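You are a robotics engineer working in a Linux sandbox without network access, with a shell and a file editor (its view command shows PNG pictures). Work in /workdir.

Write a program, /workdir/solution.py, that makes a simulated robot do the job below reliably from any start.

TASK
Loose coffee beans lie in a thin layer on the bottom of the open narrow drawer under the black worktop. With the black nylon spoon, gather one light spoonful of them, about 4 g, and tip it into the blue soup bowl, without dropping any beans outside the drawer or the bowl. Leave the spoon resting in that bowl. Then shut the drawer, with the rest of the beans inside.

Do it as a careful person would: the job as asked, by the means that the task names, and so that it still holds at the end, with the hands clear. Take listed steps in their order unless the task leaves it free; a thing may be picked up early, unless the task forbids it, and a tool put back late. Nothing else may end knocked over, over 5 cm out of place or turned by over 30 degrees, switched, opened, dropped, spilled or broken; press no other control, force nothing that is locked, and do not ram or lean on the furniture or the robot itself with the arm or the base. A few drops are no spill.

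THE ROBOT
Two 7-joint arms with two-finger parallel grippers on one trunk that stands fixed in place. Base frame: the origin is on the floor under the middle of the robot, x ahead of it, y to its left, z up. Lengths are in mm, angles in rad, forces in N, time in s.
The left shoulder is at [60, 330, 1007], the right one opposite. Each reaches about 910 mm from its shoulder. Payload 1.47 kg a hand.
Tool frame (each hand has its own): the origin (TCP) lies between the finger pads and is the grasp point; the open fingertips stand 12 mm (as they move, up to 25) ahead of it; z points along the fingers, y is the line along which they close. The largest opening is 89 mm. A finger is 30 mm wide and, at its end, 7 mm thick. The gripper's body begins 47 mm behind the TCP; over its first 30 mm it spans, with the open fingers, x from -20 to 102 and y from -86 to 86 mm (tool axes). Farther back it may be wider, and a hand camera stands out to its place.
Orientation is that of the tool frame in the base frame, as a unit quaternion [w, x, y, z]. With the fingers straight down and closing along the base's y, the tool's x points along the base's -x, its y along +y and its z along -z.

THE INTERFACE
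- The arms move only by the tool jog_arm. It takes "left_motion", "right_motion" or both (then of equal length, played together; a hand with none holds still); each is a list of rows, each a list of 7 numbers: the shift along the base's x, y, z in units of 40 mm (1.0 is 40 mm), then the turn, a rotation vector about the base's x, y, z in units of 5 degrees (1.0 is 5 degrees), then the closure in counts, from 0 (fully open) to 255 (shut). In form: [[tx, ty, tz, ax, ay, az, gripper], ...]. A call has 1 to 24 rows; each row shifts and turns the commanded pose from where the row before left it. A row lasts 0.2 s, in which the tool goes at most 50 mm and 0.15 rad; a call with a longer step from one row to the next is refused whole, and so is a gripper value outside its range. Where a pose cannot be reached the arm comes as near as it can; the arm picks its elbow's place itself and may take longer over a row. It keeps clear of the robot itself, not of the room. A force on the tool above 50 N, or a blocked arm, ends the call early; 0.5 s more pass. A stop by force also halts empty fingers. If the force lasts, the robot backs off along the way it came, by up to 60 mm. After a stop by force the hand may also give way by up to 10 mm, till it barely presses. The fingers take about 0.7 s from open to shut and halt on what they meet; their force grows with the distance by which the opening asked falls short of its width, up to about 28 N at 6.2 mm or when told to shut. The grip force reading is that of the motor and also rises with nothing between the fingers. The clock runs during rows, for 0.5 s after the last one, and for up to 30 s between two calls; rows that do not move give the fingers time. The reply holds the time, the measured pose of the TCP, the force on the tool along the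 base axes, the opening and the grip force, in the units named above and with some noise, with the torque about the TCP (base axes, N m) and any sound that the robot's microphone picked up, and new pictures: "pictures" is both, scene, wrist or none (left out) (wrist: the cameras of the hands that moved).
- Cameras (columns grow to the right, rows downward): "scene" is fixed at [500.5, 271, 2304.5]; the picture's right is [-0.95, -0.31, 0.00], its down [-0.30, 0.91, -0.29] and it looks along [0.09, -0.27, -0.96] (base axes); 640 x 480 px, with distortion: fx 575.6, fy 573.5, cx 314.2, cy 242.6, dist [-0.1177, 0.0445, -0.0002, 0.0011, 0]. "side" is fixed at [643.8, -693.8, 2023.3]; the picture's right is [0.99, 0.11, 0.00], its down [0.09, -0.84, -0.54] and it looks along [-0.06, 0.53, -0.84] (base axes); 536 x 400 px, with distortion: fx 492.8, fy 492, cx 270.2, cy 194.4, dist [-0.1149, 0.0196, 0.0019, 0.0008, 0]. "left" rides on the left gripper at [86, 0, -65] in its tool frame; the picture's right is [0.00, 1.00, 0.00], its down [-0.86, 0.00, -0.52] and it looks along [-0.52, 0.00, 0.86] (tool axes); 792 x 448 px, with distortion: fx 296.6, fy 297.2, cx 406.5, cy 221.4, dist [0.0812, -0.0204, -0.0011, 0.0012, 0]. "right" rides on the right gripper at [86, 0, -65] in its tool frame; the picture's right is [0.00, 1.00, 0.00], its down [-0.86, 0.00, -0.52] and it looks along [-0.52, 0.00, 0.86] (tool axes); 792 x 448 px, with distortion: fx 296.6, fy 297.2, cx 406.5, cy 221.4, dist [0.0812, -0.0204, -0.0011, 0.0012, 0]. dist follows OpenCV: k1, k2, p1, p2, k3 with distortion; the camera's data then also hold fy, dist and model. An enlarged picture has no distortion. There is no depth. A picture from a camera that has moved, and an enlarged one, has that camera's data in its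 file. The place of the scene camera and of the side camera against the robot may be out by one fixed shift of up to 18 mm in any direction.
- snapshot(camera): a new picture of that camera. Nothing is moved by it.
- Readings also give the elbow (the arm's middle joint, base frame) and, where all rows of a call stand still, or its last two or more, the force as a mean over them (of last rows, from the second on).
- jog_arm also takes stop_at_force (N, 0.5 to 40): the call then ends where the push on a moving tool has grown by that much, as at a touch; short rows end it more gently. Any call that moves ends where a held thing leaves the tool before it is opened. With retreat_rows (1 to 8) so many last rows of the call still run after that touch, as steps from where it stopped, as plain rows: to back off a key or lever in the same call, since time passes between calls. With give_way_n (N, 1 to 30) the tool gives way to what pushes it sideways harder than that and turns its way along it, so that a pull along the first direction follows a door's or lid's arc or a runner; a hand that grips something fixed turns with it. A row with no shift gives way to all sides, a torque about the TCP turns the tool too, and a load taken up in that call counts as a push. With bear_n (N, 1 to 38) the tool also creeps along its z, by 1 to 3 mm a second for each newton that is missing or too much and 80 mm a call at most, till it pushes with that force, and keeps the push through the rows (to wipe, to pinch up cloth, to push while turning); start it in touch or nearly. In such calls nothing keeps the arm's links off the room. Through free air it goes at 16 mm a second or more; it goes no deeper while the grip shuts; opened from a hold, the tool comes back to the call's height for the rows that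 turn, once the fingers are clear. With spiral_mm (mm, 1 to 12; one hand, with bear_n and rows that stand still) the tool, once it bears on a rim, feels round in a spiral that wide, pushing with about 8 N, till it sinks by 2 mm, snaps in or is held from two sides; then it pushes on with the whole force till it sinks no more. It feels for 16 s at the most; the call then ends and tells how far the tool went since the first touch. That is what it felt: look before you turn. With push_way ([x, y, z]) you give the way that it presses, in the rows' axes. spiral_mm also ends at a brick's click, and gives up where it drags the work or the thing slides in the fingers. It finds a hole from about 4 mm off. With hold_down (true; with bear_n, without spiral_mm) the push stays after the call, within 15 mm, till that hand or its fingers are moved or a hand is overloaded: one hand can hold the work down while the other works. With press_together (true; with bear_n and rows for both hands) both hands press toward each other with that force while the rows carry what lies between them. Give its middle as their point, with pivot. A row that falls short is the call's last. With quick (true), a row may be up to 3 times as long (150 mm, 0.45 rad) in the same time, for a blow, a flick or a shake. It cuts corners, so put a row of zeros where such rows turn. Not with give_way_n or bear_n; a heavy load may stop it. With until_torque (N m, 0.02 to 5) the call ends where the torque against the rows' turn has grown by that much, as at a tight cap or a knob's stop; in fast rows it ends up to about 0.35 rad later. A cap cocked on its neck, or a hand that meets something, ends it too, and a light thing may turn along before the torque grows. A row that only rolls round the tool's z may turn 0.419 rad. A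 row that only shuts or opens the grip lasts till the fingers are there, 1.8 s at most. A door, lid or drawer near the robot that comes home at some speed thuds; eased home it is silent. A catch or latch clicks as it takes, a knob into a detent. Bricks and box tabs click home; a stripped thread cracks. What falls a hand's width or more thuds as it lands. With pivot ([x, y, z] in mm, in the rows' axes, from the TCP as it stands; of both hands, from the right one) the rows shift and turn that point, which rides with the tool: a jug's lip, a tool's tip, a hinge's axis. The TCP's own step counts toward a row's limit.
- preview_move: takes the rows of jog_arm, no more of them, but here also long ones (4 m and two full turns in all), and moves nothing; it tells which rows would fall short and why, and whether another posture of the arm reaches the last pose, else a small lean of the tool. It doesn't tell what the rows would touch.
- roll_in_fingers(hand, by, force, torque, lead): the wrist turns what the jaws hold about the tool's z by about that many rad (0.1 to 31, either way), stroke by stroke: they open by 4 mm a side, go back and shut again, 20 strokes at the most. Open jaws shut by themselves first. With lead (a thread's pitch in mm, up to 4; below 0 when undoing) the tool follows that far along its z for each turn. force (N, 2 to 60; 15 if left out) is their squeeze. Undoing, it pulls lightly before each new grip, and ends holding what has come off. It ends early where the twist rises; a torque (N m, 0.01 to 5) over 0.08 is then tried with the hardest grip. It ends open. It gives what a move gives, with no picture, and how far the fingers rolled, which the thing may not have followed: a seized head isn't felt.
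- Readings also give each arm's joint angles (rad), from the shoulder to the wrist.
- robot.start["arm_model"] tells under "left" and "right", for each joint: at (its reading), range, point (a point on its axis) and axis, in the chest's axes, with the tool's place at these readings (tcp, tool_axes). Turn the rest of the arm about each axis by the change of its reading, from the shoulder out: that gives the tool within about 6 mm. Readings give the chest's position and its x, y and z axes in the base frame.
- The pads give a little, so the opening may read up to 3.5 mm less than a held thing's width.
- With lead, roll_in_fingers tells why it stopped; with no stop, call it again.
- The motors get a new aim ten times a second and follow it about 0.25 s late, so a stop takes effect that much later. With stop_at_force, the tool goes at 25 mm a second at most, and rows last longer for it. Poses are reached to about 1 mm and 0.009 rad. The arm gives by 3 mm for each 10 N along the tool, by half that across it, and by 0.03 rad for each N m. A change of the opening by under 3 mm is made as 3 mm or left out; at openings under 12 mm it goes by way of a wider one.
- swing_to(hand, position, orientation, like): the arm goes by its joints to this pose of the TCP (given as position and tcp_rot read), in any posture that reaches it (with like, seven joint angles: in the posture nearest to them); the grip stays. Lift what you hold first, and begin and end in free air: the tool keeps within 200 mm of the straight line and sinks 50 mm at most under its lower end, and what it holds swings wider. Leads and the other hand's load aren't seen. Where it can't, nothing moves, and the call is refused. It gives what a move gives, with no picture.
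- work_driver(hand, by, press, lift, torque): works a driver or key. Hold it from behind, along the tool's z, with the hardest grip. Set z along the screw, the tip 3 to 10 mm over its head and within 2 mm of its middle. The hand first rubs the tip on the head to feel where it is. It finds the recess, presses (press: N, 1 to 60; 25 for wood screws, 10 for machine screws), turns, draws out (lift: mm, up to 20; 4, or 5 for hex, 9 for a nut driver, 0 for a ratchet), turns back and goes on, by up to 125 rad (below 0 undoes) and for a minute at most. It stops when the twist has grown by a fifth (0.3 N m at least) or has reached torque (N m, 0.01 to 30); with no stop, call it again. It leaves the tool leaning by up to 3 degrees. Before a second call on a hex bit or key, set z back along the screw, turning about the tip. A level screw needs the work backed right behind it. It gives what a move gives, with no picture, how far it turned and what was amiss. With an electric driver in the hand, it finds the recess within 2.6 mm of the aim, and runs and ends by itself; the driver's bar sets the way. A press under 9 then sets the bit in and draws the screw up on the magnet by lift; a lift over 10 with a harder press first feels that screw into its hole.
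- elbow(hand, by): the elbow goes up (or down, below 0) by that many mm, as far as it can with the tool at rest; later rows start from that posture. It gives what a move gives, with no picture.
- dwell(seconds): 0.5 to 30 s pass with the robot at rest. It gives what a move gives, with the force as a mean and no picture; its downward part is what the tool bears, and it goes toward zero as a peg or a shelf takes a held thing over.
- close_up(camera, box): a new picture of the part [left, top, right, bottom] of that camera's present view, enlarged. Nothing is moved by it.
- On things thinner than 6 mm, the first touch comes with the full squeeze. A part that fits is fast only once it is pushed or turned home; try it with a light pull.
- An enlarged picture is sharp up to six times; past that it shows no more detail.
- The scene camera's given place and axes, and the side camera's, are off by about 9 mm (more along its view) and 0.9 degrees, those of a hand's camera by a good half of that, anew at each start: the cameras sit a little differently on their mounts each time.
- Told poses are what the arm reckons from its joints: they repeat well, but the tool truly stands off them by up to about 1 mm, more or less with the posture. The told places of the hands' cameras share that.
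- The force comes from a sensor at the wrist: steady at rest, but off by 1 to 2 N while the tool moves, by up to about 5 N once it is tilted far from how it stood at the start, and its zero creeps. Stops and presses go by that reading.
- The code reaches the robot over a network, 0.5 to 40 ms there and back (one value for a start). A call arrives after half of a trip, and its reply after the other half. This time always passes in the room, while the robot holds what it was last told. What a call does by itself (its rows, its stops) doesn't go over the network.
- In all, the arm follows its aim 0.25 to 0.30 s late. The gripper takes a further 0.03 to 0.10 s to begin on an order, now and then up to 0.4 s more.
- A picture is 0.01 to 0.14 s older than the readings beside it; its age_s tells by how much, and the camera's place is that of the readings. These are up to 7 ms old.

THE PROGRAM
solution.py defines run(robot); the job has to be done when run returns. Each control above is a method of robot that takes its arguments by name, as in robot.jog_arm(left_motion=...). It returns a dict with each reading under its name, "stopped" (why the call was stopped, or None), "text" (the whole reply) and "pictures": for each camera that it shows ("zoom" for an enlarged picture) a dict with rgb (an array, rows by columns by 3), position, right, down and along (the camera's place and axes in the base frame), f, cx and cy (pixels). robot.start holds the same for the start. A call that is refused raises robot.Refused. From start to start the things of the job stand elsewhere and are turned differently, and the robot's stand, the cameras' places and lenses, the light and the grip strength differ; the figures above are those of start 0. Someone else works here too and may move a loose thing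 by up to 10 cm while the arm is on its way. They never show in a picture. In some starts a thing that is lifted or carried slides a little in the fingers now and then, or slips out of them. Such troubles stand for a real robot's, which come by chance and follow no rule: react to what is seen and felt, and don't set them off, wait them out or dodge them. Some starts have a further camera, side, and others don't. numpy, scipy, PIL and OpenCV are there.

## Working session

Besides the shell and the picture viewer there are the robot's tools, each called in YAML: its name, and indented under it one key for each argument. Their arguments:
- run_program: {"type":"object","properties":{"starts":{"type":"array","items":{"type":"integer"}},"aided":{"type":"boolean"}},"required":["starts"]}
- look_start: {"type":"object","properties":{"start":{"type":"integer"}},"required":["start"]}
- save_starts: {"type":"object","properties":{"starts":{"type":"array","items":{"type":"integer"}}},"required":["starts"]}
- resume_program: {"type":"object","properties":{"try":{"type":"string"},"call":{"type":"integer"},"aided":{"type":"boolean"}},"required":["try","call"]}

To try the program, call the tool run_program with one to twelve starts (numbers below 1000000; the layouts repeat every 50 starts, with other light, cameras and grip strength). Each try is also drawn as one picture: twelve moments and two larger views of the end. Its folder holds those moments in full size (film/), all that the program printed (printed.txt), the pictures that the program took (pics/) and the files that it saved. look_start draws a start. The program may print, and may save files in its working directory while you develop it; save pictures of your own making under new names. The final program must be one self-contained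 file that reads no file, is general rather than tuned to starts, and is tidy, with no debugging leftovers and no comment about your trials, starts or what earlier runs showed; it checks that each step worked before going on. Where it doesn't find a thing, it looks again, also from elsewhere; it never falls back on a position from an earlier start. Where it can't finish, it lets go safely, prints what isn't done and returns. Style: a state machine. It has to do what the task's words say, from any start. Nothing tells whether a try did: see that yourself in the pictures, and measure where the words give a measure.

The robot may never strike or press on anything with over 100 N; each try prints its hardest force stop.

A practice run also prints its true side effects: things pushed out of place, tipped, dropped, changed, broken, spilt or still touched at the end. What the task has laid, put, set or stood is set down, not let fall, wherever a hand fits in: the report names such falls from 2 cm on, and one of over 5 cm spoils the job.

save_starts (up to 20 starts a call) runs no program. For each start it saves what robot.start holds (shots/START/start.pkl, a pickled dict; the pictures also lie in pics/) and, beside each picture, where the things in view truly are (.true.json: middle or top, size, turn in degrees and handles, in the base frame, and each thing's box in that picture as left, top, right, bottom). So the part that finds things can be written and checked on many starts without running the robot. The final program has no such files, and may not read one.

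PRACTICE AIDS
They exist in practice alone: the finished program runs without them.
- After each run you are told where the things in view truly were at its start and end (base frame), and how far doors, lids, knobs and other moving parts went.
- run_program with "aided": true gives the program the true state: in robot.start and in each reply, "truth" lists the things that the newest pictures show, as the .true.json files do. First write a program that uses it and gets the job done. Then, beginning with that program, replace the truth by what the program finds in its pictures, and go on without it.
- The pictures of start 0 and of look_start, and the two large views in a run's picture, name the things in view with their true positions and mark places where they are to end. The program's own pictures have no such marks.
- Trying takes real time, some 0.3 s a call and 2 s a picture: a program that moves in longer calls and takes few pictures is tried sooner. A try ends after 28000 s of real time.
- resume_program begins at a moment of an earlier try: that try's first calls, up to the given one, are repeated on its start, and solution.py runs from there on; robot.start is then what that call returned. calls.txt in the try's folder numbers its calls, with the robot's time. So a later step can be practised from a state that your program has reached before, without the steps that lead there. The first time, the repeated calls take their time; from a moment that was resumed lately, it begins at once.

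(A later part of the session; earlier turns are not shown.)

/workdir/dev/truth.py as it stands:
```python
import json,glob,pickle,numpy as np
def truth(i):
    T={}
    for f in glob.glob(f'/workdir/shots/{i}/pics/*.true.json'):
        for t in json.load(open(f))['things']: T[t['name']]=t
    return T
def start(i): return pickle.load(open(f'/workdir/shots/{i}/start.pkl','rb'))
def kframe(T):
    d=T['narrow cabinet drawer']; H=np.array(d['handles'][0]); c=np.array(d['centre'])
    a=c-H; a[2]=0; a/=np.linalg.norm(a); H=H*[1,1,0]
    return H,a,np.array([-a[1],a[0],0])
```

View /tmp/h.png

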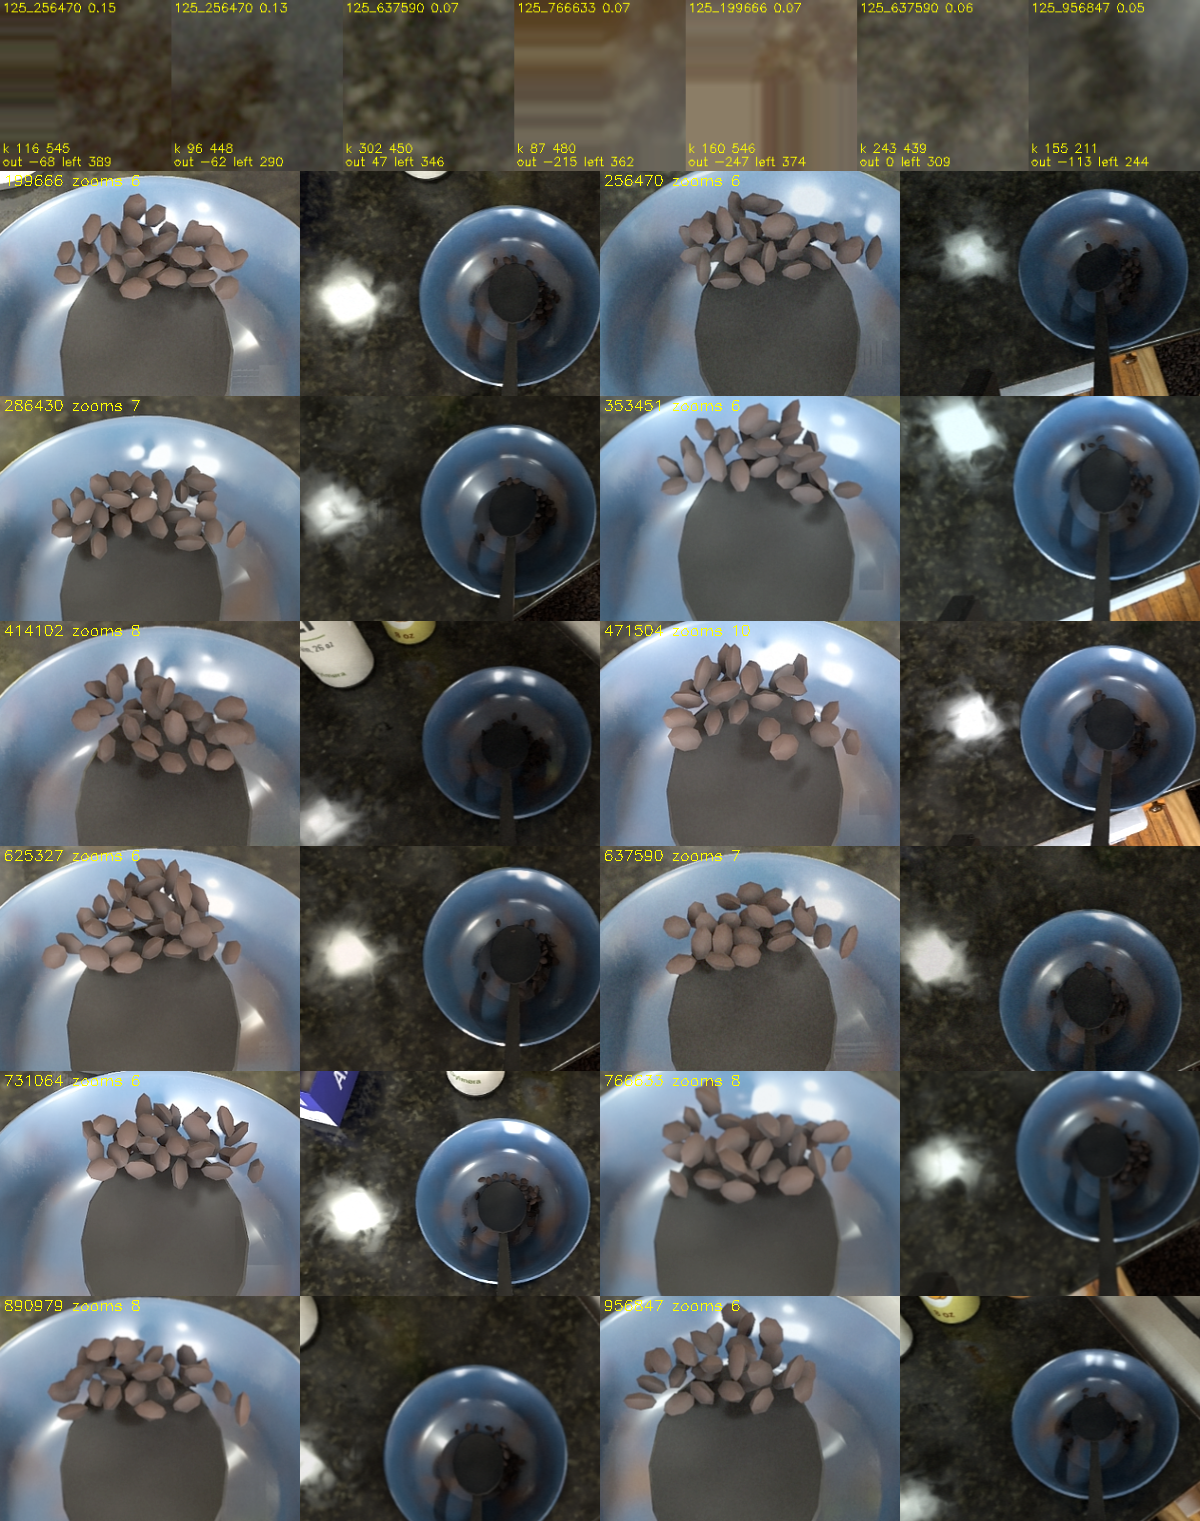

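```bash
cd /workdir && ls -t dev/*.py | head -20; cat dev/mkexp.py; cat dev/n5.py; for s in 414102 353451 256470 199666 286430 956847 766633 731064 637590 471504 625327 890979; do echo $s $(grep -n snapshot runs/125_start$s/calls.txt | tail -3 | cut -c1-60 | tr '\n' '|'); done; tail -32 runs/125_start256470/calls.txt | cut -c1-110
```

```text
dev/j1.py
dev/mkunder.py
dev/n5.py
dev/look_under.py
dev/n4.py
dev/n3.py
dev/roll_head.py
dev/n2.py
dev/n1.py
dev/mm.py
dev/final_v9.py
dev/elog.py
dev/k1.py
dev/k2.py
dev/final_v8.py
dev/thin.py
dev/final_v7.py
dev/mkj.py
dev/insp.py
dev/mkexp.py
import sys,glob,pickle,base64
st=pickle.load(open(f'/workdir/shots/{int(sys.argv[2])%50}/start.pkl','rb'))
for p in st['pictures'].values(): p.pop('rgb')
st.pop('truth',None)
sys.path.insert(0,'/workdir/dev')
from truth import *
T=truth(int(sys.argv[2])%50); H,ax,ay=kframe(T); K=[*(H+420*ax).tolist(),float(np.degrees(np.arctan2(ax[1],ax[0])))]
src=''.join(open(f).read() for f in sorted(glob.glob('/workdir/src/[a-z]_*.py')))
open('/workdir/solution.py','w').write(src+f'\nKITCHEN={K}\nSTART={base64.b64encode(pickle.dumps(st))}\n'+open('/workdir/dev/roll_head.py').read()+open(sys.argv[1]).read())
def run(robot):
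    job,pic=setup(robot,'left',(0,0)); hand=job.hand; job.held=None; hand.closure=0
    v=hand.look()
    job.room.kitchen=min((Pose.at(k[:3],k[3]) for k,b in LAYOUTS),key=lambda k:0)
    hit=v.camera.p+v.camera.r[:,2]*(BOWL_RIM_Z-v.camera.p[2])/v.camera.r[2,2]; hit=hit+40*job.planner.outward(hit)
    k,b=min(LAYOUTS,key=lambda e:np.hypot(*(hit[:2]-e[1])))
    job.room.kitchen=Pose.at(k[:3],k[3]); job.room.bowl=np.array([*b,BOWL_RIM_Z]); print(b,hit.round())
    look_under(job)
414102 58:58 104.3 s snapshot|90:90 176.9 s snapshot|111:111 208.4 s snapshot|
353451 45:45 77.2 s snapshot|68:68 132.1 s snapshot|89:89 162.7 s snapshot|
256470 59:59 99.5 s snapshot|81:81 151.2 s snapshot|102:102 181.9 s snapshot|
199666 44:44 75.6 s snapshot|67:67 130.6 s snapshot|88:88 161.2 s snapshot|
286430 38:38 72.2 s snapshot|65:65 130.9 s snapshot|86:86 161.5 s snapshot|
956847 24:24 40.9 s snapshot|46:46 88.2 s snapshot|67:67 119.2 s snapshot|
766633 24:24 39.6 s snapshot|57:57 115.9 s snapshot|78:78 147.1 s snapshot|
731064 39:39 76.7 s snapshot|61:61 126.2 s snapshot|82:82 157.6 s snapshot|
637590 54:54 94.2 s snapshot|86:86 160.1 s snapshot|107:107 191.2 s snapshot|
471504 41:41 76.4 s snapshot|87:87 185.1 s snapshot|108:108 216.9 s snapshot|
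625327 37:37 71.5 s snapshot|59:59 119.6 s snapshot|80:80 151.5 s snapshot|
890979 42:42 72.6 s snapshot|78:78 148.7 s snapshot|99:99 180.1 s snapshot|
83 151.7 s preview_move
84 154.7 s jog_arm
85 154.7 s preview_move
86 158.4 s jog_arm
87 161.9 s jog_arm
88 161.9 s close_up
89 162.4 s preview_move
90 166.1 s jog_arm
91 169.7 s jog_arm
92 169.7 s close_up
93 170.2 s preview_move
94 172.1 s jog_arm
95 174.1 s jog_arm
96 175.0 s jog_arm
97 176.5 s jog_arm
98 178.3 s jog_arm
99 179.4 s jog_arm
100 180.9 s swing_to
101 181.9 s dwell
102 181.9 s snapshot
103 184.2 s swing_to
104 184.3 s preview_move
105 186.6 s jog_arm
106 188.3 s jog_arm
107 193.7 s jog_arm
108 199.0 s jog_arm
109 204.3 s jog_arm
110 207.1 s jog_arm
111 212.4 s jog_arm
112 216.9 s jog_arm
113 218.3 s jog_arm
114 221.0 s jog_arm
```

```bash
cd /workdir && cat solution.py | sed -n 1,520p
```

```text
"""Spoon about 4 g of coffee beans from the open drawer into the blue bowl, leave the
spoon in the bowl and shut the drawer.

One hand works at a time, and its camera does the measuring. The hand that reaches into
the drawer holds the spoon; the other helps only with what that one cannot reach.
Lengths are in mm and angles in degrees, except for joint angles.
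"""
import contextlib
import itertools
from collections import Counter
from typing import NamedTuple

import cv2
import numpy as np
from scipy.optimize import least_squares
from scipy.spatial.transform import Rotation

WANTED_GRAMS = 4.0
WANTED_AREA = 1720.0        # square mm within the outline of a heap of this weight, as the hand's camera sees it
HEAP_COVER = 0.76           # beans that cover less of their outline than this lie too thinly to count in full

# The kitchen's frame has its origin on the floor under the worktop's front edge, on
# the drawer's middle line; x points into the cabinet and y to the left.
WORKTOP_Z = 915.0
DRAWER_HALF_WIDTH = 97.0
DRAWER_WALL_Z = 827.0
DRAWER_FLOOR_Z = 735.0
BEANS_Z = 745.0
PANEL_DEPTH = 32.0          # from the drawer's inner front to the face of its panel
USUAL_OPENING = 370.0       # of the drawer's inner front from the edge, where the search for the edge begins
PANEL_SHUT_X = 18.0

BOWL_RADIUS = 79.5
BOWL_RIM_Z = WORKTOP_Z + 56.0
BOWL_WALL_LEAN = 20.0

# The spoon's frame has its origin at the dish's tip, level with the rim; x points from
# the handle towards the tip.
SPOON_LENGTH = 200.0
SPOON_HEIGHT = 8.0
DISH_LENGTH = 75.0
DISH_WIDTH = 50.0
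DISH_MIDDLE = np.array([-DISH_LENGTH / 2, 0.0, 0.0])
PEN_FROM_TIP = 138.0        # where the fingers hold the handle for scooping
CARRY_Z = WORKTOP_Z + 92.0
CARRY_PITCH = 4.0           # beans run off the dish's rear when it leans back
SCOOP_PITCH = 28.0
SCOOP_SPOTS = ((-165, 32), (-165, -32), (-100, 32), (-100, -32))

CAMERA_PLACE = np.array([86.0, 0.0, -65.0])
CAMERA_AXES = np.array([[0, 1, 0], [-0.8558, 0, -0.5173], [-0.5173, 0, 0.8558]])
FINGER_CORNER = np.array([-15.0, 0.0, 25.0])    # of the shut fingertips, away from the camera
FINGERTIP_GAP = 0.6
FULL_OPENING = 89.0
X, Y, Z = np.eye(3)


class Trouble(Exception):
    """A step that cannot be finished."""


class SpoonLost(Exception):
    """The spoon has left the fingers."""


def unit(v):
    v = np.asarray(v, float)
    return v / np.linalg.norm(v, axis=-1, keepdims=True)


def turn(axis, degrees):
    return cv2.Rodrigues(np.radians(degrees) * np.asarray(axis, float))[0]


def heading(v):
    return float(np.degrees(np.arctan2(v[1], v[0])))


def wrap(degrees):
    return (degrees + 180.0) % 360.0 - 180.0


def grid(xs, ys, zs):
    """All points with these coordinates, as an array [x, y, z, 3] without unit axes."""
    return np.stack(np.meshgrid(xs, ys, zs, indexing="ij"), -1).astype(float).squeeze()


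class Pose:
    """A rigid frame; pose @ other chains frames and pose(points) carries points out of it."""

    def __init__(self, p=(0, 0, 0), r=np.eye(3)):
        self.p = np.array(p, float)
        self.r = np.array(r, float)

    @classmethod
    def at(cls, p, yaw, pitch=0.0, roll=0.0):
        return cls(p, turn(Z, yaw) @ turn(Y, pitch) @ turn(X, roll))

    @property
    def yaw(self):
        return heading(self.r[:, 0])

    def __matmul__(self, other):
        return Pose(self(other.p), self.r @ other.r)

    def __call__(self, points):
        return np.asarray(points, float) @ self.r.T + self.p

    def inverse(self):
        return Pose(-self.p @ self.r, self.r.T)

    def shifted(self, by):
        return Pose(self.p + by, self.r)

    def step_to(self, other):
        """The shift and the rotation vector (rad) that lead to the other pose."""
        return other.p - self.p, Rotation.from_matrix(other.r @ self.r.T).as_rotvec()

    def towards(self, other, share):
        shift, spin = self.step_to(other)
        return Pose(self.p + share * shift, Rotation.from_rotvec(share * spin).as_matrix() @ self.r)


class View:
    """A picture with its camera. With a tool pose and opening, the fingers are masked."""

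    def __init__(self, picture, tool=None, opening=0.0):
        self.rgb = np.asarray(picture["rgb"], np.float32)
        axes = np.array([picture["right"], picture["down"], picture["along"]], float)
        self.camera = Pose(picture["position"], Rotation.from_matrix(axes.T).as_matrix())
        self.focal = np.array([picture["f"], picture.get("fy", picture["f"])])
        self.middle = np.array([picture["cx"], picture["cy"]])
        self.dist = np.array(picture.get("dist", np.zeros(5)), float)
        self.tool = tool
        self.free = np.ones(self.rgb.shape[:2], np.float32)
        if tool is not None:
            for side in (-1, 1):
                tip = grid([-19, 19], side * (opening / 2 + np.array([-4, 12])), [28 - opening / 7])
                root = grid([-22, 22], side * (opening / 2 + np.array([-12, 48])), [-52])
                corners = self.pixels(tool(np.vstack([tip, root]).reshape(-1, 3)))
                cv2.fillConvexPoly(self.free, cv2.convexHull(corners.astype(np.int32)), 0)

    def pixels(self, points):
        local = self.camera.inverse()(points)
        flat = np.clip(local[..., :2] / np.maximum(local[..., 2:], 1.0), -1.6, 1.6)
        x, y = flat[..., 0], flat[..., 1]
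        k1, k2, p1, p2, k3 = self.dist
        r2 = x * x + y * y
        radial = 1 + r2 * (k1 + r2 * (k2 + r2 * k3))
        bent = np.stack([x * radial + 2 * p1 * x * y + p2 * (r2 + 2 * x * x),
                         y * radial + 2 * p2 * x * y + p1 * (r2 + 2 * y * y)], -1)
        return bent * self.focal + self.middle

    def sample(self, image, points):
        """The image's values at a 2-D array of points, and which of these are in view."""
        where = self.pixels(points).astype(np.float32)
        values = cv2.remap(image, where, None, cv2.INTER_LINEAR, borderMode=cv2.BORDER_REPLICATE)
        return values, cv2.remap(self.free, where, None, cv2.INTER_LINEAR) > 0.99

    def brightness(self):
        return np.log(self.rgb.mean(2) + 12.0)


def best_match(features, template, yaws):
    """Slides the template, turned by each yaw, over the features [x, y, channel].

    Returns the best score for each place and the yaw that gives it."""
    best = np.full(features.shape[:2], -np.inf, np.float32)
    best_yaw = np.zeros_like(best)
    for yaw in yaws:
        kernel = template(yaw).astype(np.float32)
        pad = kernel.shape[0] // 2
        padded = cv2.copyMakeBorder(features, pad, pad, pad, pad, cv2.BORDER_CONSTANT)
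        score = cv2.matchTemplate(padded, kernel, cv2.TM_CCORR)
        best_yaw[score > best] = yaw
        best = np.maximum(best, score)
    return best, best_yaw


def peak(score):
    return np.unravel_index(np.argmax(score), score.shape)


def find_edges(view, image, points, normals, reach, least):
    """Where the image rises most steeply along each normal, as offsets; NaN for no edge."""
    offsets = np.linspace(-reach, reach, 81)
    values, seen = view.sample(image, points[:, None] + offsets[:, None] * np.reshape(normals, (-1, 1, 3)))
    values = cv2.GaussianBlur(values, (0, 1), 40 * 1.2 / reach)
    slope = np.gradient(values, offsets, axis=1) * seen
    steepest = slope.argmax(1)
    inside = cv2.erode(seen.astype(np.uint8), np.ones((1, 7)), borderValue=0)[np.arange(len(seen)), steepest]
    return np.where((inside > 0) & (slope.max(1) > least), offsets[steepest], np.nan)


def robust_line(xs, ys):
    """Value at 0, slope and the number of points within 2 mm, of the line through most points."""
    xs, ys = xs[np.isfinite(ys)], ys[np.isfinite(ys)]
    if len(xs) < 6:
        return 0.0, 0.0, 0
    i, j = np.triu_indices(len(xs), 2)
    slopes = (ys[j] - ys[i]) / (xs[j] - xs[i])
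    misses = np.abs(ys - ys[i, None] - slopes[:, None] * (xs - xs[i, None]))
    near = misses[np.minimum(misses, 2.0).sum(1).argmin()] < 2.0
    slope, value = np.polyfit(xs[near], ys[near], 1)
    return value, slope, int(near.sum())


def spot_drawer(view):
    """A rough frame at the drawer's inner front: a dark strip with wood on three sides."""
    cell = 8.0
    points = grid(np.arange(-150, 1000, cell), np.arange(-700, 700, cell), [DRAWER_WALL_Z - 15])
    rgb, seen = view.sample(cv2.GaussianBlur(view.rgb, (0, 0), 1.2), points)
    red, green, blue = np.moveaxis(rgb + 4, 2, 0)
    dark = np.clip((60 - np.maximum(green, 1.2 * (red - blue))) / 25, 0, 1)
    wood = np.clip((red / blue - 1.35) / 0.4, 0, 1) * (1 - dark)
    features = (np.dstack([dark, wood]) * seen[..., None]).astype(np.float32)
    cells = grid(np.arange(-45, 46) * cell, np.arange(-45, 46) * cell, [0])

    def template(yaw):
        along, across = np.moveaxis(cells @ turn(Z, yaw), 2, 0)[:2]
        across = np.abs(across)
        inside = (along > 25) & (along < 330) & (across < 72)
        walls = (along > 0) & (along < 310) & (across > 92) & (across < 120)
        front = (along > -36) & (along < -4) & (across < 110)
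        rim = 0.4 * walls / walls.sum() + 0.2 * front / front.sum()
        return np.dstack([0.4 * inside / inside.sum() - 0.5 * rim, rim - 0.4 * inside / inside.sum()])

    score, yaws = best_match(features, template, np.arange(-90, 91, 3))
    at = peak(score)
    return Pose.at(points[at] * [1, 1, 0], yaws[at]), float(score[at])


def measure_drawer(view, rough):
    """The exact frame at the drawer's inner front, from where the beans meet the wood, or None."""
    red, _, blue = cv2.split(cv2.GaussianBlur(view.rgb, (0, 0), 1.0))
    wood = np.log(np.clip(red - blue, 0, 45) + 15)      # alike in light and shade
    frame = rough
    for reach in (50.0, 14.0):
        xs = np.arange(30.0, 320.0, 8.0)
        sides = []
        for side in (1, -1):
            line = frame(grid(xs, [side * DRAWER_HALF_WIDTH], [BEANS_Z]))
            sides.append(robust_line(xs, side * find_edges(view, wood, line, side * frame.r[:, 1], reach, 0.03)))
        ys = np.arange(-80.0, 81.0, 5.0)
        line = frame(grid([0], ys, [BEANS_Z]))
        front = robust_line(ys, -find_edges(view, wood, line, -frame.r[:, 0], reach, 0.03))
        (left, left_slope, left_count), (right, right_slope, right_count) = sides
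        if min(left_count, right_count, front[2]) < 10 or abs(left - right) > 30:
            return None
        frame = frame @ Pose.at([front[0], (left + right) / 2, 0], np.degrees((left_slope + right_slope) / 2))
    return frame


def measure_worktop(views, drawer):
    """The kitchen's frame, from the worktop's edge in views from above it, or None."""
    ys = np.arange(160.0, 760.0, 10.0)
    found = []
    for view in views:
        line = drawer(grid([USUAL_OPENING], ys, [WORKTOP_Z]))
        offsets = -find_edges(view, view.brightness(), line, -drawer.r[:, 0], 40.0, 0.08)
        value, slope, count = robust_line(ys, offsets)
        if count >= 8 and abs(slope) < 0.03:
            found.append(value + slope * ys[np.abs(offsets - value - slope * ys) < 2].mean())
    return drawer @ Pose(X * (USUAL_OPENING + np.median(found))) if found else None


def worktop_matches(first, second, kitchen):
    """Pairs of rays, in each camera's own axes, that meet the same speckles of the worktop."""
    cell, half, reach = 1.25, 20, 13
    points = kitchen(grid(np.arange(10, 480, cell), np.arange(-140, 800, cell), [WORKTOP_Z]))
    images, usable = [], True
    for view in (first, second):
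        light = view.brightness()
        image, seen = view.sample(light, points)
        images.append(image - cv2.GaussianBlur(image, (0, 0), 5))
        usable &= seen & (image < np.median(image[seen]) + 0.7 if seen.any() else False)
    usable = cv2.blur(usable.astype(np.float32), (2 * half + 1,) * 2) > 0.98
    wide = half + reach
    pairs = []
    for i, j in itertools.product(*(range(wide, size - wide, 24) for size in usable.shape)):
        if not usable[i, j]:
            continue
        score = cv2.matchTemplate(images[1][i - wide:i + wide + 1, j - wide:j + wide + 1],
                                  images[0][i - half:i + half + 1, j - half:j + half + 1], cv2.TM_CCOEFF_NORMED)
        a, b = peak(score)
        if score[a, b] > 0.55 and 0 < a < 2 * reach and 0 < b < 2 * reach:
            shift = [a - reach + summit(score[a - 1:a + 2, b]), b - reach + summit(score[a, b - 1:b + 2]), 0]
            pairs.append([first.camera.inverse()(points[i, j]),
                          second.camera.inverse()(points[i, j] + cell * kitchen.r @ shift)])
    return np.reshape(pairs, (-1, 2, 3))


def summit(three):
    low, middle, high = three
    return 0.5 * (high - low) / max(2 * middle - low - high, 1e-9)


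def calibrate(views, kitchen):
    """How the hand's camera truly sits on its mount, so that these views of the worktop agree."""
    matches = [(a, b, worktop_matches(a, b, kitchen)) for a, b in itertools.combinations(views, 2)]

    def mount(values):
        return Pose(values[:3], turn(values[3:], 1.0))

    def on_worktop(camera, rays):
        rays = rays @ camera.r.T
        return camera.p[:2] + rays[:, :2] * (WORKTOP_Z - camera.p[2]) / rays[:, 2:]

    def misfit(values):
        gaps = [on_worktop(a.camera @ mount(values), rays[:, 0]) - on_worktop(b.camera @ mount(values), rays[:, 1])
                for a, b, rays in matches]
        return np.concatenate([0.3 * np.vstack(gaps).ravel(), values[:3] / 8, values[3:] / 0.8])

    return mount(least_squares(misfit, np.zeros(6), loss="soft_l1", f_scale=0.3).x)


def find_bowl(view, kitchen):
    """The middle of the bowl's rim, or None."""
    cell = 4.0
    points = kitchen(grid(np.arange(-100, 500, cell), np.arange(-260, 600, cell), [BOWL_RIM_Z]))
    red, green, blue = np.moveaxis(cv2.GaussianBlur(view.rgb, (0, 0), 1.0) + 10, 2, 0)
    blueness = np.clip(np.log(blue / red), 0, 0.45) * np.clip((green / red - 1.0) / 0.08, 0, 1)
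    blueness = (blueness * np.clip((blue - red) / 20, 0, 1)).astype(np.float32)
    values, seen = view.sample(blueness, points)
    radius = np.linalg.norm(grid(np.arange(-27, 28), np.arange(-27, 28), [0]), axis=2) * cell - BOWL_RADIUS
    inner, outer = (radius > -26) & (radius < -4), (radius > 6) & (radius < 26)
    score, _ = best_match(values * seen, lambda yaw: inner / inner.sum() - 0.7 * outer / outer.sum(), [0])
    if score.max() < 0.08:
        return None
    middle = points[peak(score)]
    angles = np.radians(np.arange(0, 360, 4))
    outward = np.column_stack([np.cos(angles), np.sin(angles), 0 * angles])
    for reach in (16.0, 8.0):
        offsets = -find_edges(view, blueness, middle + BOWL_RADIUS * outward, -outward, reach, 0.02)
        lower_wall_shows = outward @ (view.camera.p - middle) > BOWL_RADIUS + 0.45 * (view.camera.p[2] - BOWL_RIM_Z)
        found = np.isfinite(offsets) & ~lower_wall_shows
        if found.sum() < 40:
            return None
        fit = least_squares(lambda v: outward[found, :2] @ v[:2] + v[2] - offsets[found], np.zeros(3), loss="cauchy")
        middle = middle + [fit.x[0], fit.x[1], 0]
    return middle if (np.abs(fit.fun) < 2.0).sum() >= 36 and abs(fit.x[2]) < 6 else None


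def spoon_outline(spacing):
    """Points on the outline of the dish, which has sixteen sides, and of the handle, with their normals."""
    angles = np.linspace(-np.pi, np.pi, 17)
    corners = DISH_MIDDLE + np.column_stack([DISH_LENGTH * np.cos(angles), DISH_WIDTH * np.sin(angles), 0 * angles]) / 2
    shares, which = np.modf(np.linspace(0.1, 15.9, int(190 / spacing)))
    sides = np.diff(corners, axis=0)[which.astype(int)]
    dish = corners[which.astype(int)] + shares[:, None] * sides
    xs = -np.arange(DISH_LENGTH + 4, SPOON_LENGTH - 1, spacing)
    flanks = [np.column_stack([xs, side * handle_width(-xs) / 2, 0 * xs]) for side in (1, -1)]
    end = grid([-SPOON_LENGTH], np.arange(-6, 6.1, spacing / 2), [0])
    handle_normals = np.repeat([Y, -Y, -X], [len(xs), len(xs), len(end)], axis=0)
    return (dish, unit(np.cross(sides, Z))), (np.vstack(flanks + [end]), handle_normals)


def handle_width(from_tip):
    return np.interp(from_tip, [DISH_LENGTH, SPOON_LENGTH], [8.0, 16.5])


def edge_field(light, seen):
    """Edges as two channels that hold twice their angle, each of strength 1 at most."""
    gx, gy = np.gradient(light)
    strength = gx * gx + gy * gy
    scale = seen / (strength + max(np.median(strength[seen]), 1e-6))
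    return np.dstack([(gx * gx - gy * gy) * scale, 2 * gx * gy * scale]).astype(np.float32)


def doubled(normals):
    return np.stack([normals[..., 0] ** 2 - normals[..., 1] ** 2, 2 * normals[..., 0] * normals[..., 1]], -1)


def spot_spoon(view, kitchen, height, area):
    """The likeliest poses of a spoon that lies flat at this height, with its middle in the area."""
    cell, margin = 2.0, 54
    (near, far), (right, left) = np.array(area) + [-cell * margin, cell * margin]
    points = grid(np.arange(near, far, cell), np.arange(right, left, cell), [height])
    light, seen = view.sample(cv2.GaussianBlur(view.brightness(), (0, 0), 0.8), kitchen(points))
    if not seen.any():
        return []
    features = np.dstack([edge_field(light, seen), busyness(view, kitchen(points))])
    outline = spoon_outline(cell)

    def template(yaw):
        kernel = np.zeros((2 * margin + 1, 2 * margin + 1, 3))
        place = Pose.at([0, 0, 0], yaw) @ Pose(X * SPOON_LENGTH / 2)
        for part, normals in outline:
            i, j = np.rint(place(part) / cell).astype(int).T[:2] + margin
            np.add.at(kernel[..., :2], (i, j), doubled(normals @ place.r.T) / (2 * len(part)))
        i, j = np.rint(place(grid(np.arange(-194, -8, cell), [0], [0])) / cell).astype(int).T[:2] + margin
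        kernel[i, j, 2] = -0.5 / len(i)
        return kernel

    score, yaws = (m[margin:-margin, margin:-margin] for m in best_match(features, template, range(0, 360, 3)))
    poses = []
    for _ in range(3):
        i, j = peak(score)
        poses.append(kitchen @ Pose.at(points[i + margin, j + margin], yaws[i, j]) @ Pose(X * SPOON_LENGTH / 2))
        score[max(i - 10, 0):i + 11, max(j - 10, 0):j + 11] = -9
    return poses


def busyness(view, points):
    """From 0 where the picture is as grey and dim as the spoon to 1 where it is coloured or white."""
    rgb, seen = view.sample(cv2.GaussianBlur(view.rgb, (0, 0), 1.0), points)
    tint = np.log(rgb + 12)
    tint -= np.median(tint[seen], 0)
    return (np.clip((np.ptp(tint, axis=2) - 0.15) / 0.2, 0, 1) * seen).astype(np.float32)


class Fit(NamedTuple):
    """A pose of the spoon and how well the picture's edges agree with it, from 0 to 1."""

    pose: Pose
    whole: float = 0.0      # for the worse of its dish and handle
    visible: float = 0.0    # for the part that is in view


def fit_spoon(view, rough, moves, steps=(1.0, 0.25)):
    """Refines the spoon's pose along three moves, each a function from an amount to a pose."""
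    outline = spoon_outline(2.5)
    sizes = np.array([[len(part)] for part, _ in outline])
    distance = np.linalg.norm(rough(-X * DISH_LENGTH) - view.camera.p)
    around = view.sample(view.free, rough(grid(np.arange(-220, 21, 4), np.arange(-44, 45, 4), [0])))[1]
    if around.mean() < 0.25:
        return Fit(rough)
    near = np.zeros(view.free.shape, np.uint8)
    corners = view.pixels(rough(grid([-250, 50], [-70, 70], [0]).reshape(-1, 3)))
    cv2.fillConvexPoly(near, cv2.convexHull(corners.astype(np.int32)), 1)
    best = Fit(rough)
    for step in steps:
        blur = max(0.8, max(0.5, 0.7 * step) * view.focal[0] / distance)
        light = cv2.GaussianBlur(view.brightness(), (0, 0), blur)
        edges = np.dstack([edge_field(light, view.free * near > 0), view.free])
        options = [[move(step * k) for k in range(-5, 6)] for move in moves]
        trials = [best.pose @ a @ b @ c for a, b, c in itertools.product(*options)]
        places = np.array([trial.p for trial in trials])[:, None]
        spins = np.array([trial.r.T for trial in trials])
        agreement, seen = np.zeros((2, 2, len(trials)))
        for k, (part, normals) in enumerate(outline):
            where = view.pixels(part @ spins + places)
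            along = unit(view.pixels((part + np.cross(Z, normals)) @ spins + places) - where + 1e-9)
            values = cv2.remap(edges, where.astype(np.float32), None, cv2.INTER_LINEAR)
            agreement[k], seen[k] = (values[..., :2] * doubled(along * [1, -1])).sum((1, 2)), values[..., 2].sum(1)
        whole = (agreement / np.maximum(seen, 0.7 * sizes)).min(0)
        visible = agreement.sum(0) / np.maximum(seen.sum(0), 0.35 * sizes.sum())
        choice = visible.argmax()
        best = Fit(trials[choice], whole[choice], visible[choice])
    return best


def turned_about(point, axis, degrees):
    return Pose(point) @ Pose(r=turn(axis, degrees)) @ Pose(-point)


LYING_MOVES = (lambda k: Pose(1.5 * k * X), lambda k: Pose(1.5 * k * Y),
               lambda k: turned_about(-X * SPOON_LENGTH / 2, Z, 0.8 * k))
HELD_MOVES = (lambda k: Pose(1.5 * k * X), lambda k: turned_about(-X * PEN_FROM_TIP, Y, 0.8 * k),
              lambda k: turned_about(-X * PEN_FROM_TIP, Z, 0.5 * k))


def fit_held_spoon(view, expected, loaded):
    """The pose of the spoon in the fingers. A slide is believed only where it is plain, and so is a
    tilt while beans hide the tip."""
    steps = (0.6, 0.2) if loaded else (1.0, 0.25)
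    tilted = fit_spoon(view, expected, (lambda k: Pose(0.3 * k * Y),) + HELD_MOVES[1:], steps)
    slid = max((fit_spoon(view, expected, HELD_MOVES, steps) for steps in ((1.5, 0.4), (3.0, 1.0, 0.25))),
               key=lambda fit: fit.visible)
    if slid.visible > max(tilted.visible + 0.17, 0.5):
        return slid.pose
    return tilted.pose if tilted.visible > 0.55 and not loaded else expected


def find_spoon(view, kitchen, height, area):
    """The best fit of a lying spoon in this view."""
    fits = [fit_spoon(view, rough, LYING_MOVES) for rough in spot_spoon(view, kitchen, height, area)]
    return max(fits, key=lambda fit: fit.whole, default=Fit(kitchen))


def handle_on_rim(view, bowl):
    """Whether something black, the spoon's handle, breaks the blue ring of the bowl's upper wall."""
    ring = bowl + np.array([np.outer(range(60, 78, 2), turn(Z, angle)[0]) for angle in range(0, 360, 2)])
    rgb, seen = view.sample(cv2.GaussianBlur(view.rgb, (0, 0), 1.0), ring)
    blue = (rgb[..., 2] - 0.8 * rgb[..., 0]).mean(1)[seen.all(1)]
    return len(blue) > len(ring) / 2 and blue.min() < 0.2 * np.median(blue)


def bean_areas(view, spoon):
    """The area (square mm) within the outline of the heap on the held spoon, and that of beans on its dish.

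    Beans are redder than the dish and the worktop, and less yellow than wood."""
    cell = 0.5
    rgb = cv2.GaussianBlur(view.rgb, (0, 0), 1.0) + 6
    grey = np.median(view.sample(rgb, spoon(grid(range(-68, -48), range(-10, 11), [0])))[0], (0, 1))
    points = grid(np.arange(-85, 50, cell), np.arange(-60, 60, cell), [0])
    dish = np.linalg.norm((points - DISH_MIDDLE) / [DISH_LENGTH, DISH_WIDTH, 1], axis=2) < 0.44
    near_tip = (np.linalg.norm(points + 8 * X, axis=2) < 44) & (points[..., 0] > -30)
    tint, seen = view.sample(np.log(rgb / grey), spoon(points))
    red, green, blue = np.moveaxis(tint, 2, 0)
    redness = np.clip(red - green, -0.02, 0.3) * ((green - blue < 0.2) & seen & (dish | near_tip))
    redness = cv2.GaussianBlur(redness, (0, 0), 1.2)
    beans = (redness > 0.4 * max(np.percentile(redness, 97.5), 0.14)).astype(np.uint8)
    speck, gap = (cv2.getStructuringElement(cv2.MORPH_ELLIPSE, (size, size)) for size in (7, 41))
    beans = cv2.morphologyEx(beans, cv2.MORPH_OPEN, speck)
    heap = min(cv2.morphologyEx(beans, cv2.MORPH_CLOSE, gap).sum(), beans.sum() / HEAP_COVER)
    return heap * cell ** 2, beans[dish].sum() * cell ** 2


def heap_grams(area):
    return WANTED_GRAMS * (area / WANTED_AREA) ** 1.5


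class Kinematics:
    """One arm's joints, for many postures at a time."""

    RELAXED = np.array([0.0, 0.3, 0.0, 1.3, 0.0, 0.8, 0.0])
    STRETCHED_ELBOW = 0.65
    STIFFNESS = np.array([0.02, 0.06, 0.2, 0.0, 0.1, 0.02, 0.02])
```

```bash
cd /workdir && cat dev/roll_head.py; echo ------; cat dev/insp.py | head -60; echo ------; cat dev/n2.py; echo -----; cat dev/n3.py; echo -----; cat dev/n4.py; ls runs | sed 's/_.*//' | uniq | tail -30 | tr '\n' ' '; ls runs/1[01]* -d | tail -30
```

```text
import pickle, base64
def setup(robot, side, bowl):
    st=pickle.loads(base64.b64decode(START))
    class R:
        Refused=robot.Refused
        def __getattr__(s,k): return getattr(robot,k)
    r=R(); r.start={**st,**{k:v for k,v in robot.start.items() if k!='pictures'}}
    d=robot.dwell(seconds=0.5); r.start.update({k:v for k,v in d.items() if k!='pictures'})
    job=Job(r)
    if side=='left':
        job.hand,job.other_hand=job.other_hand,job.hand; job.planner,job.other_planner=job.other_planner,job.planner
    job.room.bowl=np.array([*bowl,BOWL_RIM_Z]); job.room.kitchen=Pose.at(KITCHEN[:3],KITCHEN[3])
    tool=job.hand.aim; job.hand.closure=255
    job.held=min((g.held for g in PEN_GRIPS),key=lambda h:np.linalg.norm((tool@h.inverse()).p-job.at_bowl(5,BOWL_RIM_Z-6,16).p))
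    print((tool@job.held.inverse()).p-job.at_bowl(5,BOWL_RIM_Z-6,16).p)
    def pic(name):
        p=robot.close_up(camera=side,box=[300,0,510,130])["pictures"]["zoom"]
        pic.n+=1; cv2.imwrite(f"x{pic.n:02d}_{name}.png",np.asarray(p["rgb"])[...,::-1])
    pic.n=0
    return job,pic
def fixed(robot,name,P,half,label,pic):
    if name not in fixed.c: fixed.c[name]=robot.snapshot(camera=name)["pictures"][name]
    v=View(fixed.c[name]); u,w=v.pixels(np.array(P,float)); h=half*v.focal[0]/np.linalg.norm(v.camera.p-P)
    p=robot.close_up(camera=name,box=[int(u-h),int(w-h*.62),int(u+h),int(w+h*.62)])["pictures"]["zoom"]
    pic.n+=1; cv2.imwrite(f"x{pic.n:02d}_{label}.png",np.asarray(p["rgb"])[...,::-1])
fixed.c={}
def inspect(job,robot):
    job.room.kitchen=Pose.at(KITCHEN[:3],KITCHEN[3])
    hand=job.hand
    outward=job.planner.outward(job.room.bowl)
    for back in (0,40,80,120,160):
        g=job.at_bowl(-back,BOWL_RIM_Z+110,25)
        if hand.can_follow([hand.aim.shifted(40*Z),g@job.held]): break
    job.carry(job.carried.shifted(40*Z-10*outward),25)
    robot.close_up(camera=hand.side,box=[250,0,560,190])
    job.carry(g); hand.look()
    for name in ('scene','side'):
        try: v=View(robot.snapshot(camera=name)["pictures"][name])
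        except robot.Refused: continue
        for x,y in ((150,0),(150,330)):
            P=job.worktop(x,y); u,w=v.pixels(P); h=240*v.focal[0]/np.linalg.norm(v.camera.p-P)
            robot.close_up(camera=name,box=[int(u-h),int(w-h*.75),int(u+h),int(w+h*.75)])
------
import cv2,glob,numpy as np,sys
d=sys.argv[1]
z=sorted(glob.glob(d+'/pics/*zoom.png')+glob.glob(d+'/pics/*left.png')+glob.glob(d+'/pics/*right.png'))[-6:]
t=[cv2.resize((255*(cv2.imread(f)/255.)**.7).astype(np.uint8),(700,460)) for f in z]
cv2.imwrite('/tmp/a.png',np.vstack([np.hstack(t[i:i+2]) for i in range(0,len(t),2)]))
------
def run(robot):
    job,pic=setup(robot,'left',(785,-126)); hand=job.hand
    low=job.carried; pic('start')
    for r,z,p,roll in ((15,22,0,0),(15,50,-12,0),(15,75,-24,0),(15,75,-24,45),(15,75,-24,-45)):
        g=job.at_bowl(r,BOWL_RIM_Z+z,p,roll)
        if not hand.can_follow([g@job.held]): print('no',p,roll); continue
        c=job.room.clearance([g@job.held],hand_spheres(20)[8:]).min()
        if c<8: print('tight',p,roll,c); continue
        job.carry(g,70,22); pic(f'p{p} roll{roll} c{c:.0f}')
    job.carry(job.at_bowl(15,BOWL_RIM_Z+40,0)); job.carry(low); pic('back')
-----
def run(robot):
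    job,pic=setup(robot,'left',(785,-126)); hand=job.hand
    def both(n):
        pic(n); fixed(robot,'side',job.room.bowl-35*Z,75,n,pic); print(n,hand.read('contact_force'),hand.read('torque'))
    for pitch in (29,28,27,26,25,24):
        laid=job.at_bowl(2 - BOWL_RADIUS, BOWL_RIM_Z + 9, pitch) @ Pose(116 * X)
        if hand.can_follow([laid.shifted(12*Z)@job.held,laid@job.held]): break
    print(pitch,laid.p[2]-WORKTOP_Z,(laid@job.held)(FINGER_CORNER)[2]-BOWL_RIM_Z,'middle',laid(-100*X))
    job.carry(laid.shifted(12 * Z), 50); both('plus12')
    job.carry(laid, 12); both('laid')
    hand.set_opening(Grip.opening); both('open')
    hand.wait(5); both('later')
    job.back_off()
-----
def run(robot):
    K=Pose.at(KITCHEN[:3],KITCHEN[3]); P=K([209,-71,WORKTOP_Z])
    class pic: n=0
    fixed(robot,'left',P,50,'left',pic)
    for c in ('scene','side'):
        try: fixed(robot,c,P,110,c,pic)
        except robot.Refused: pass
096 097 098 099 100 101 102 103 104 105 106 107 108 109 110 111 112 113 114 115 116 117 118 119 120 121 122 123 124 125 runs/102_start746823
runs/102_start765748
runs/103_start744134
runs/104_start744134
runs/105_start744134
runs/106_start744134
runs/107_start117888
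runs/107_start118843
runs/107_start138528
runs/107_start510456
runs/107_start535710
runs/107_start544453
runs/107_start557086
runs/107_start639546
runs/107_start797535
runs/107_start898519
runs/107_start900611
runs/107_start928058
runs/108_start535710
runs/109_start544453
runs/110_start510456
runs/111_start928058
runs/112_start797535
runs/113_start138528
runs/114_start900611
runs/115_start898519
runs/116_start639546
runs/117_start118843
runs/118_start900611
runs/119_start900611
```

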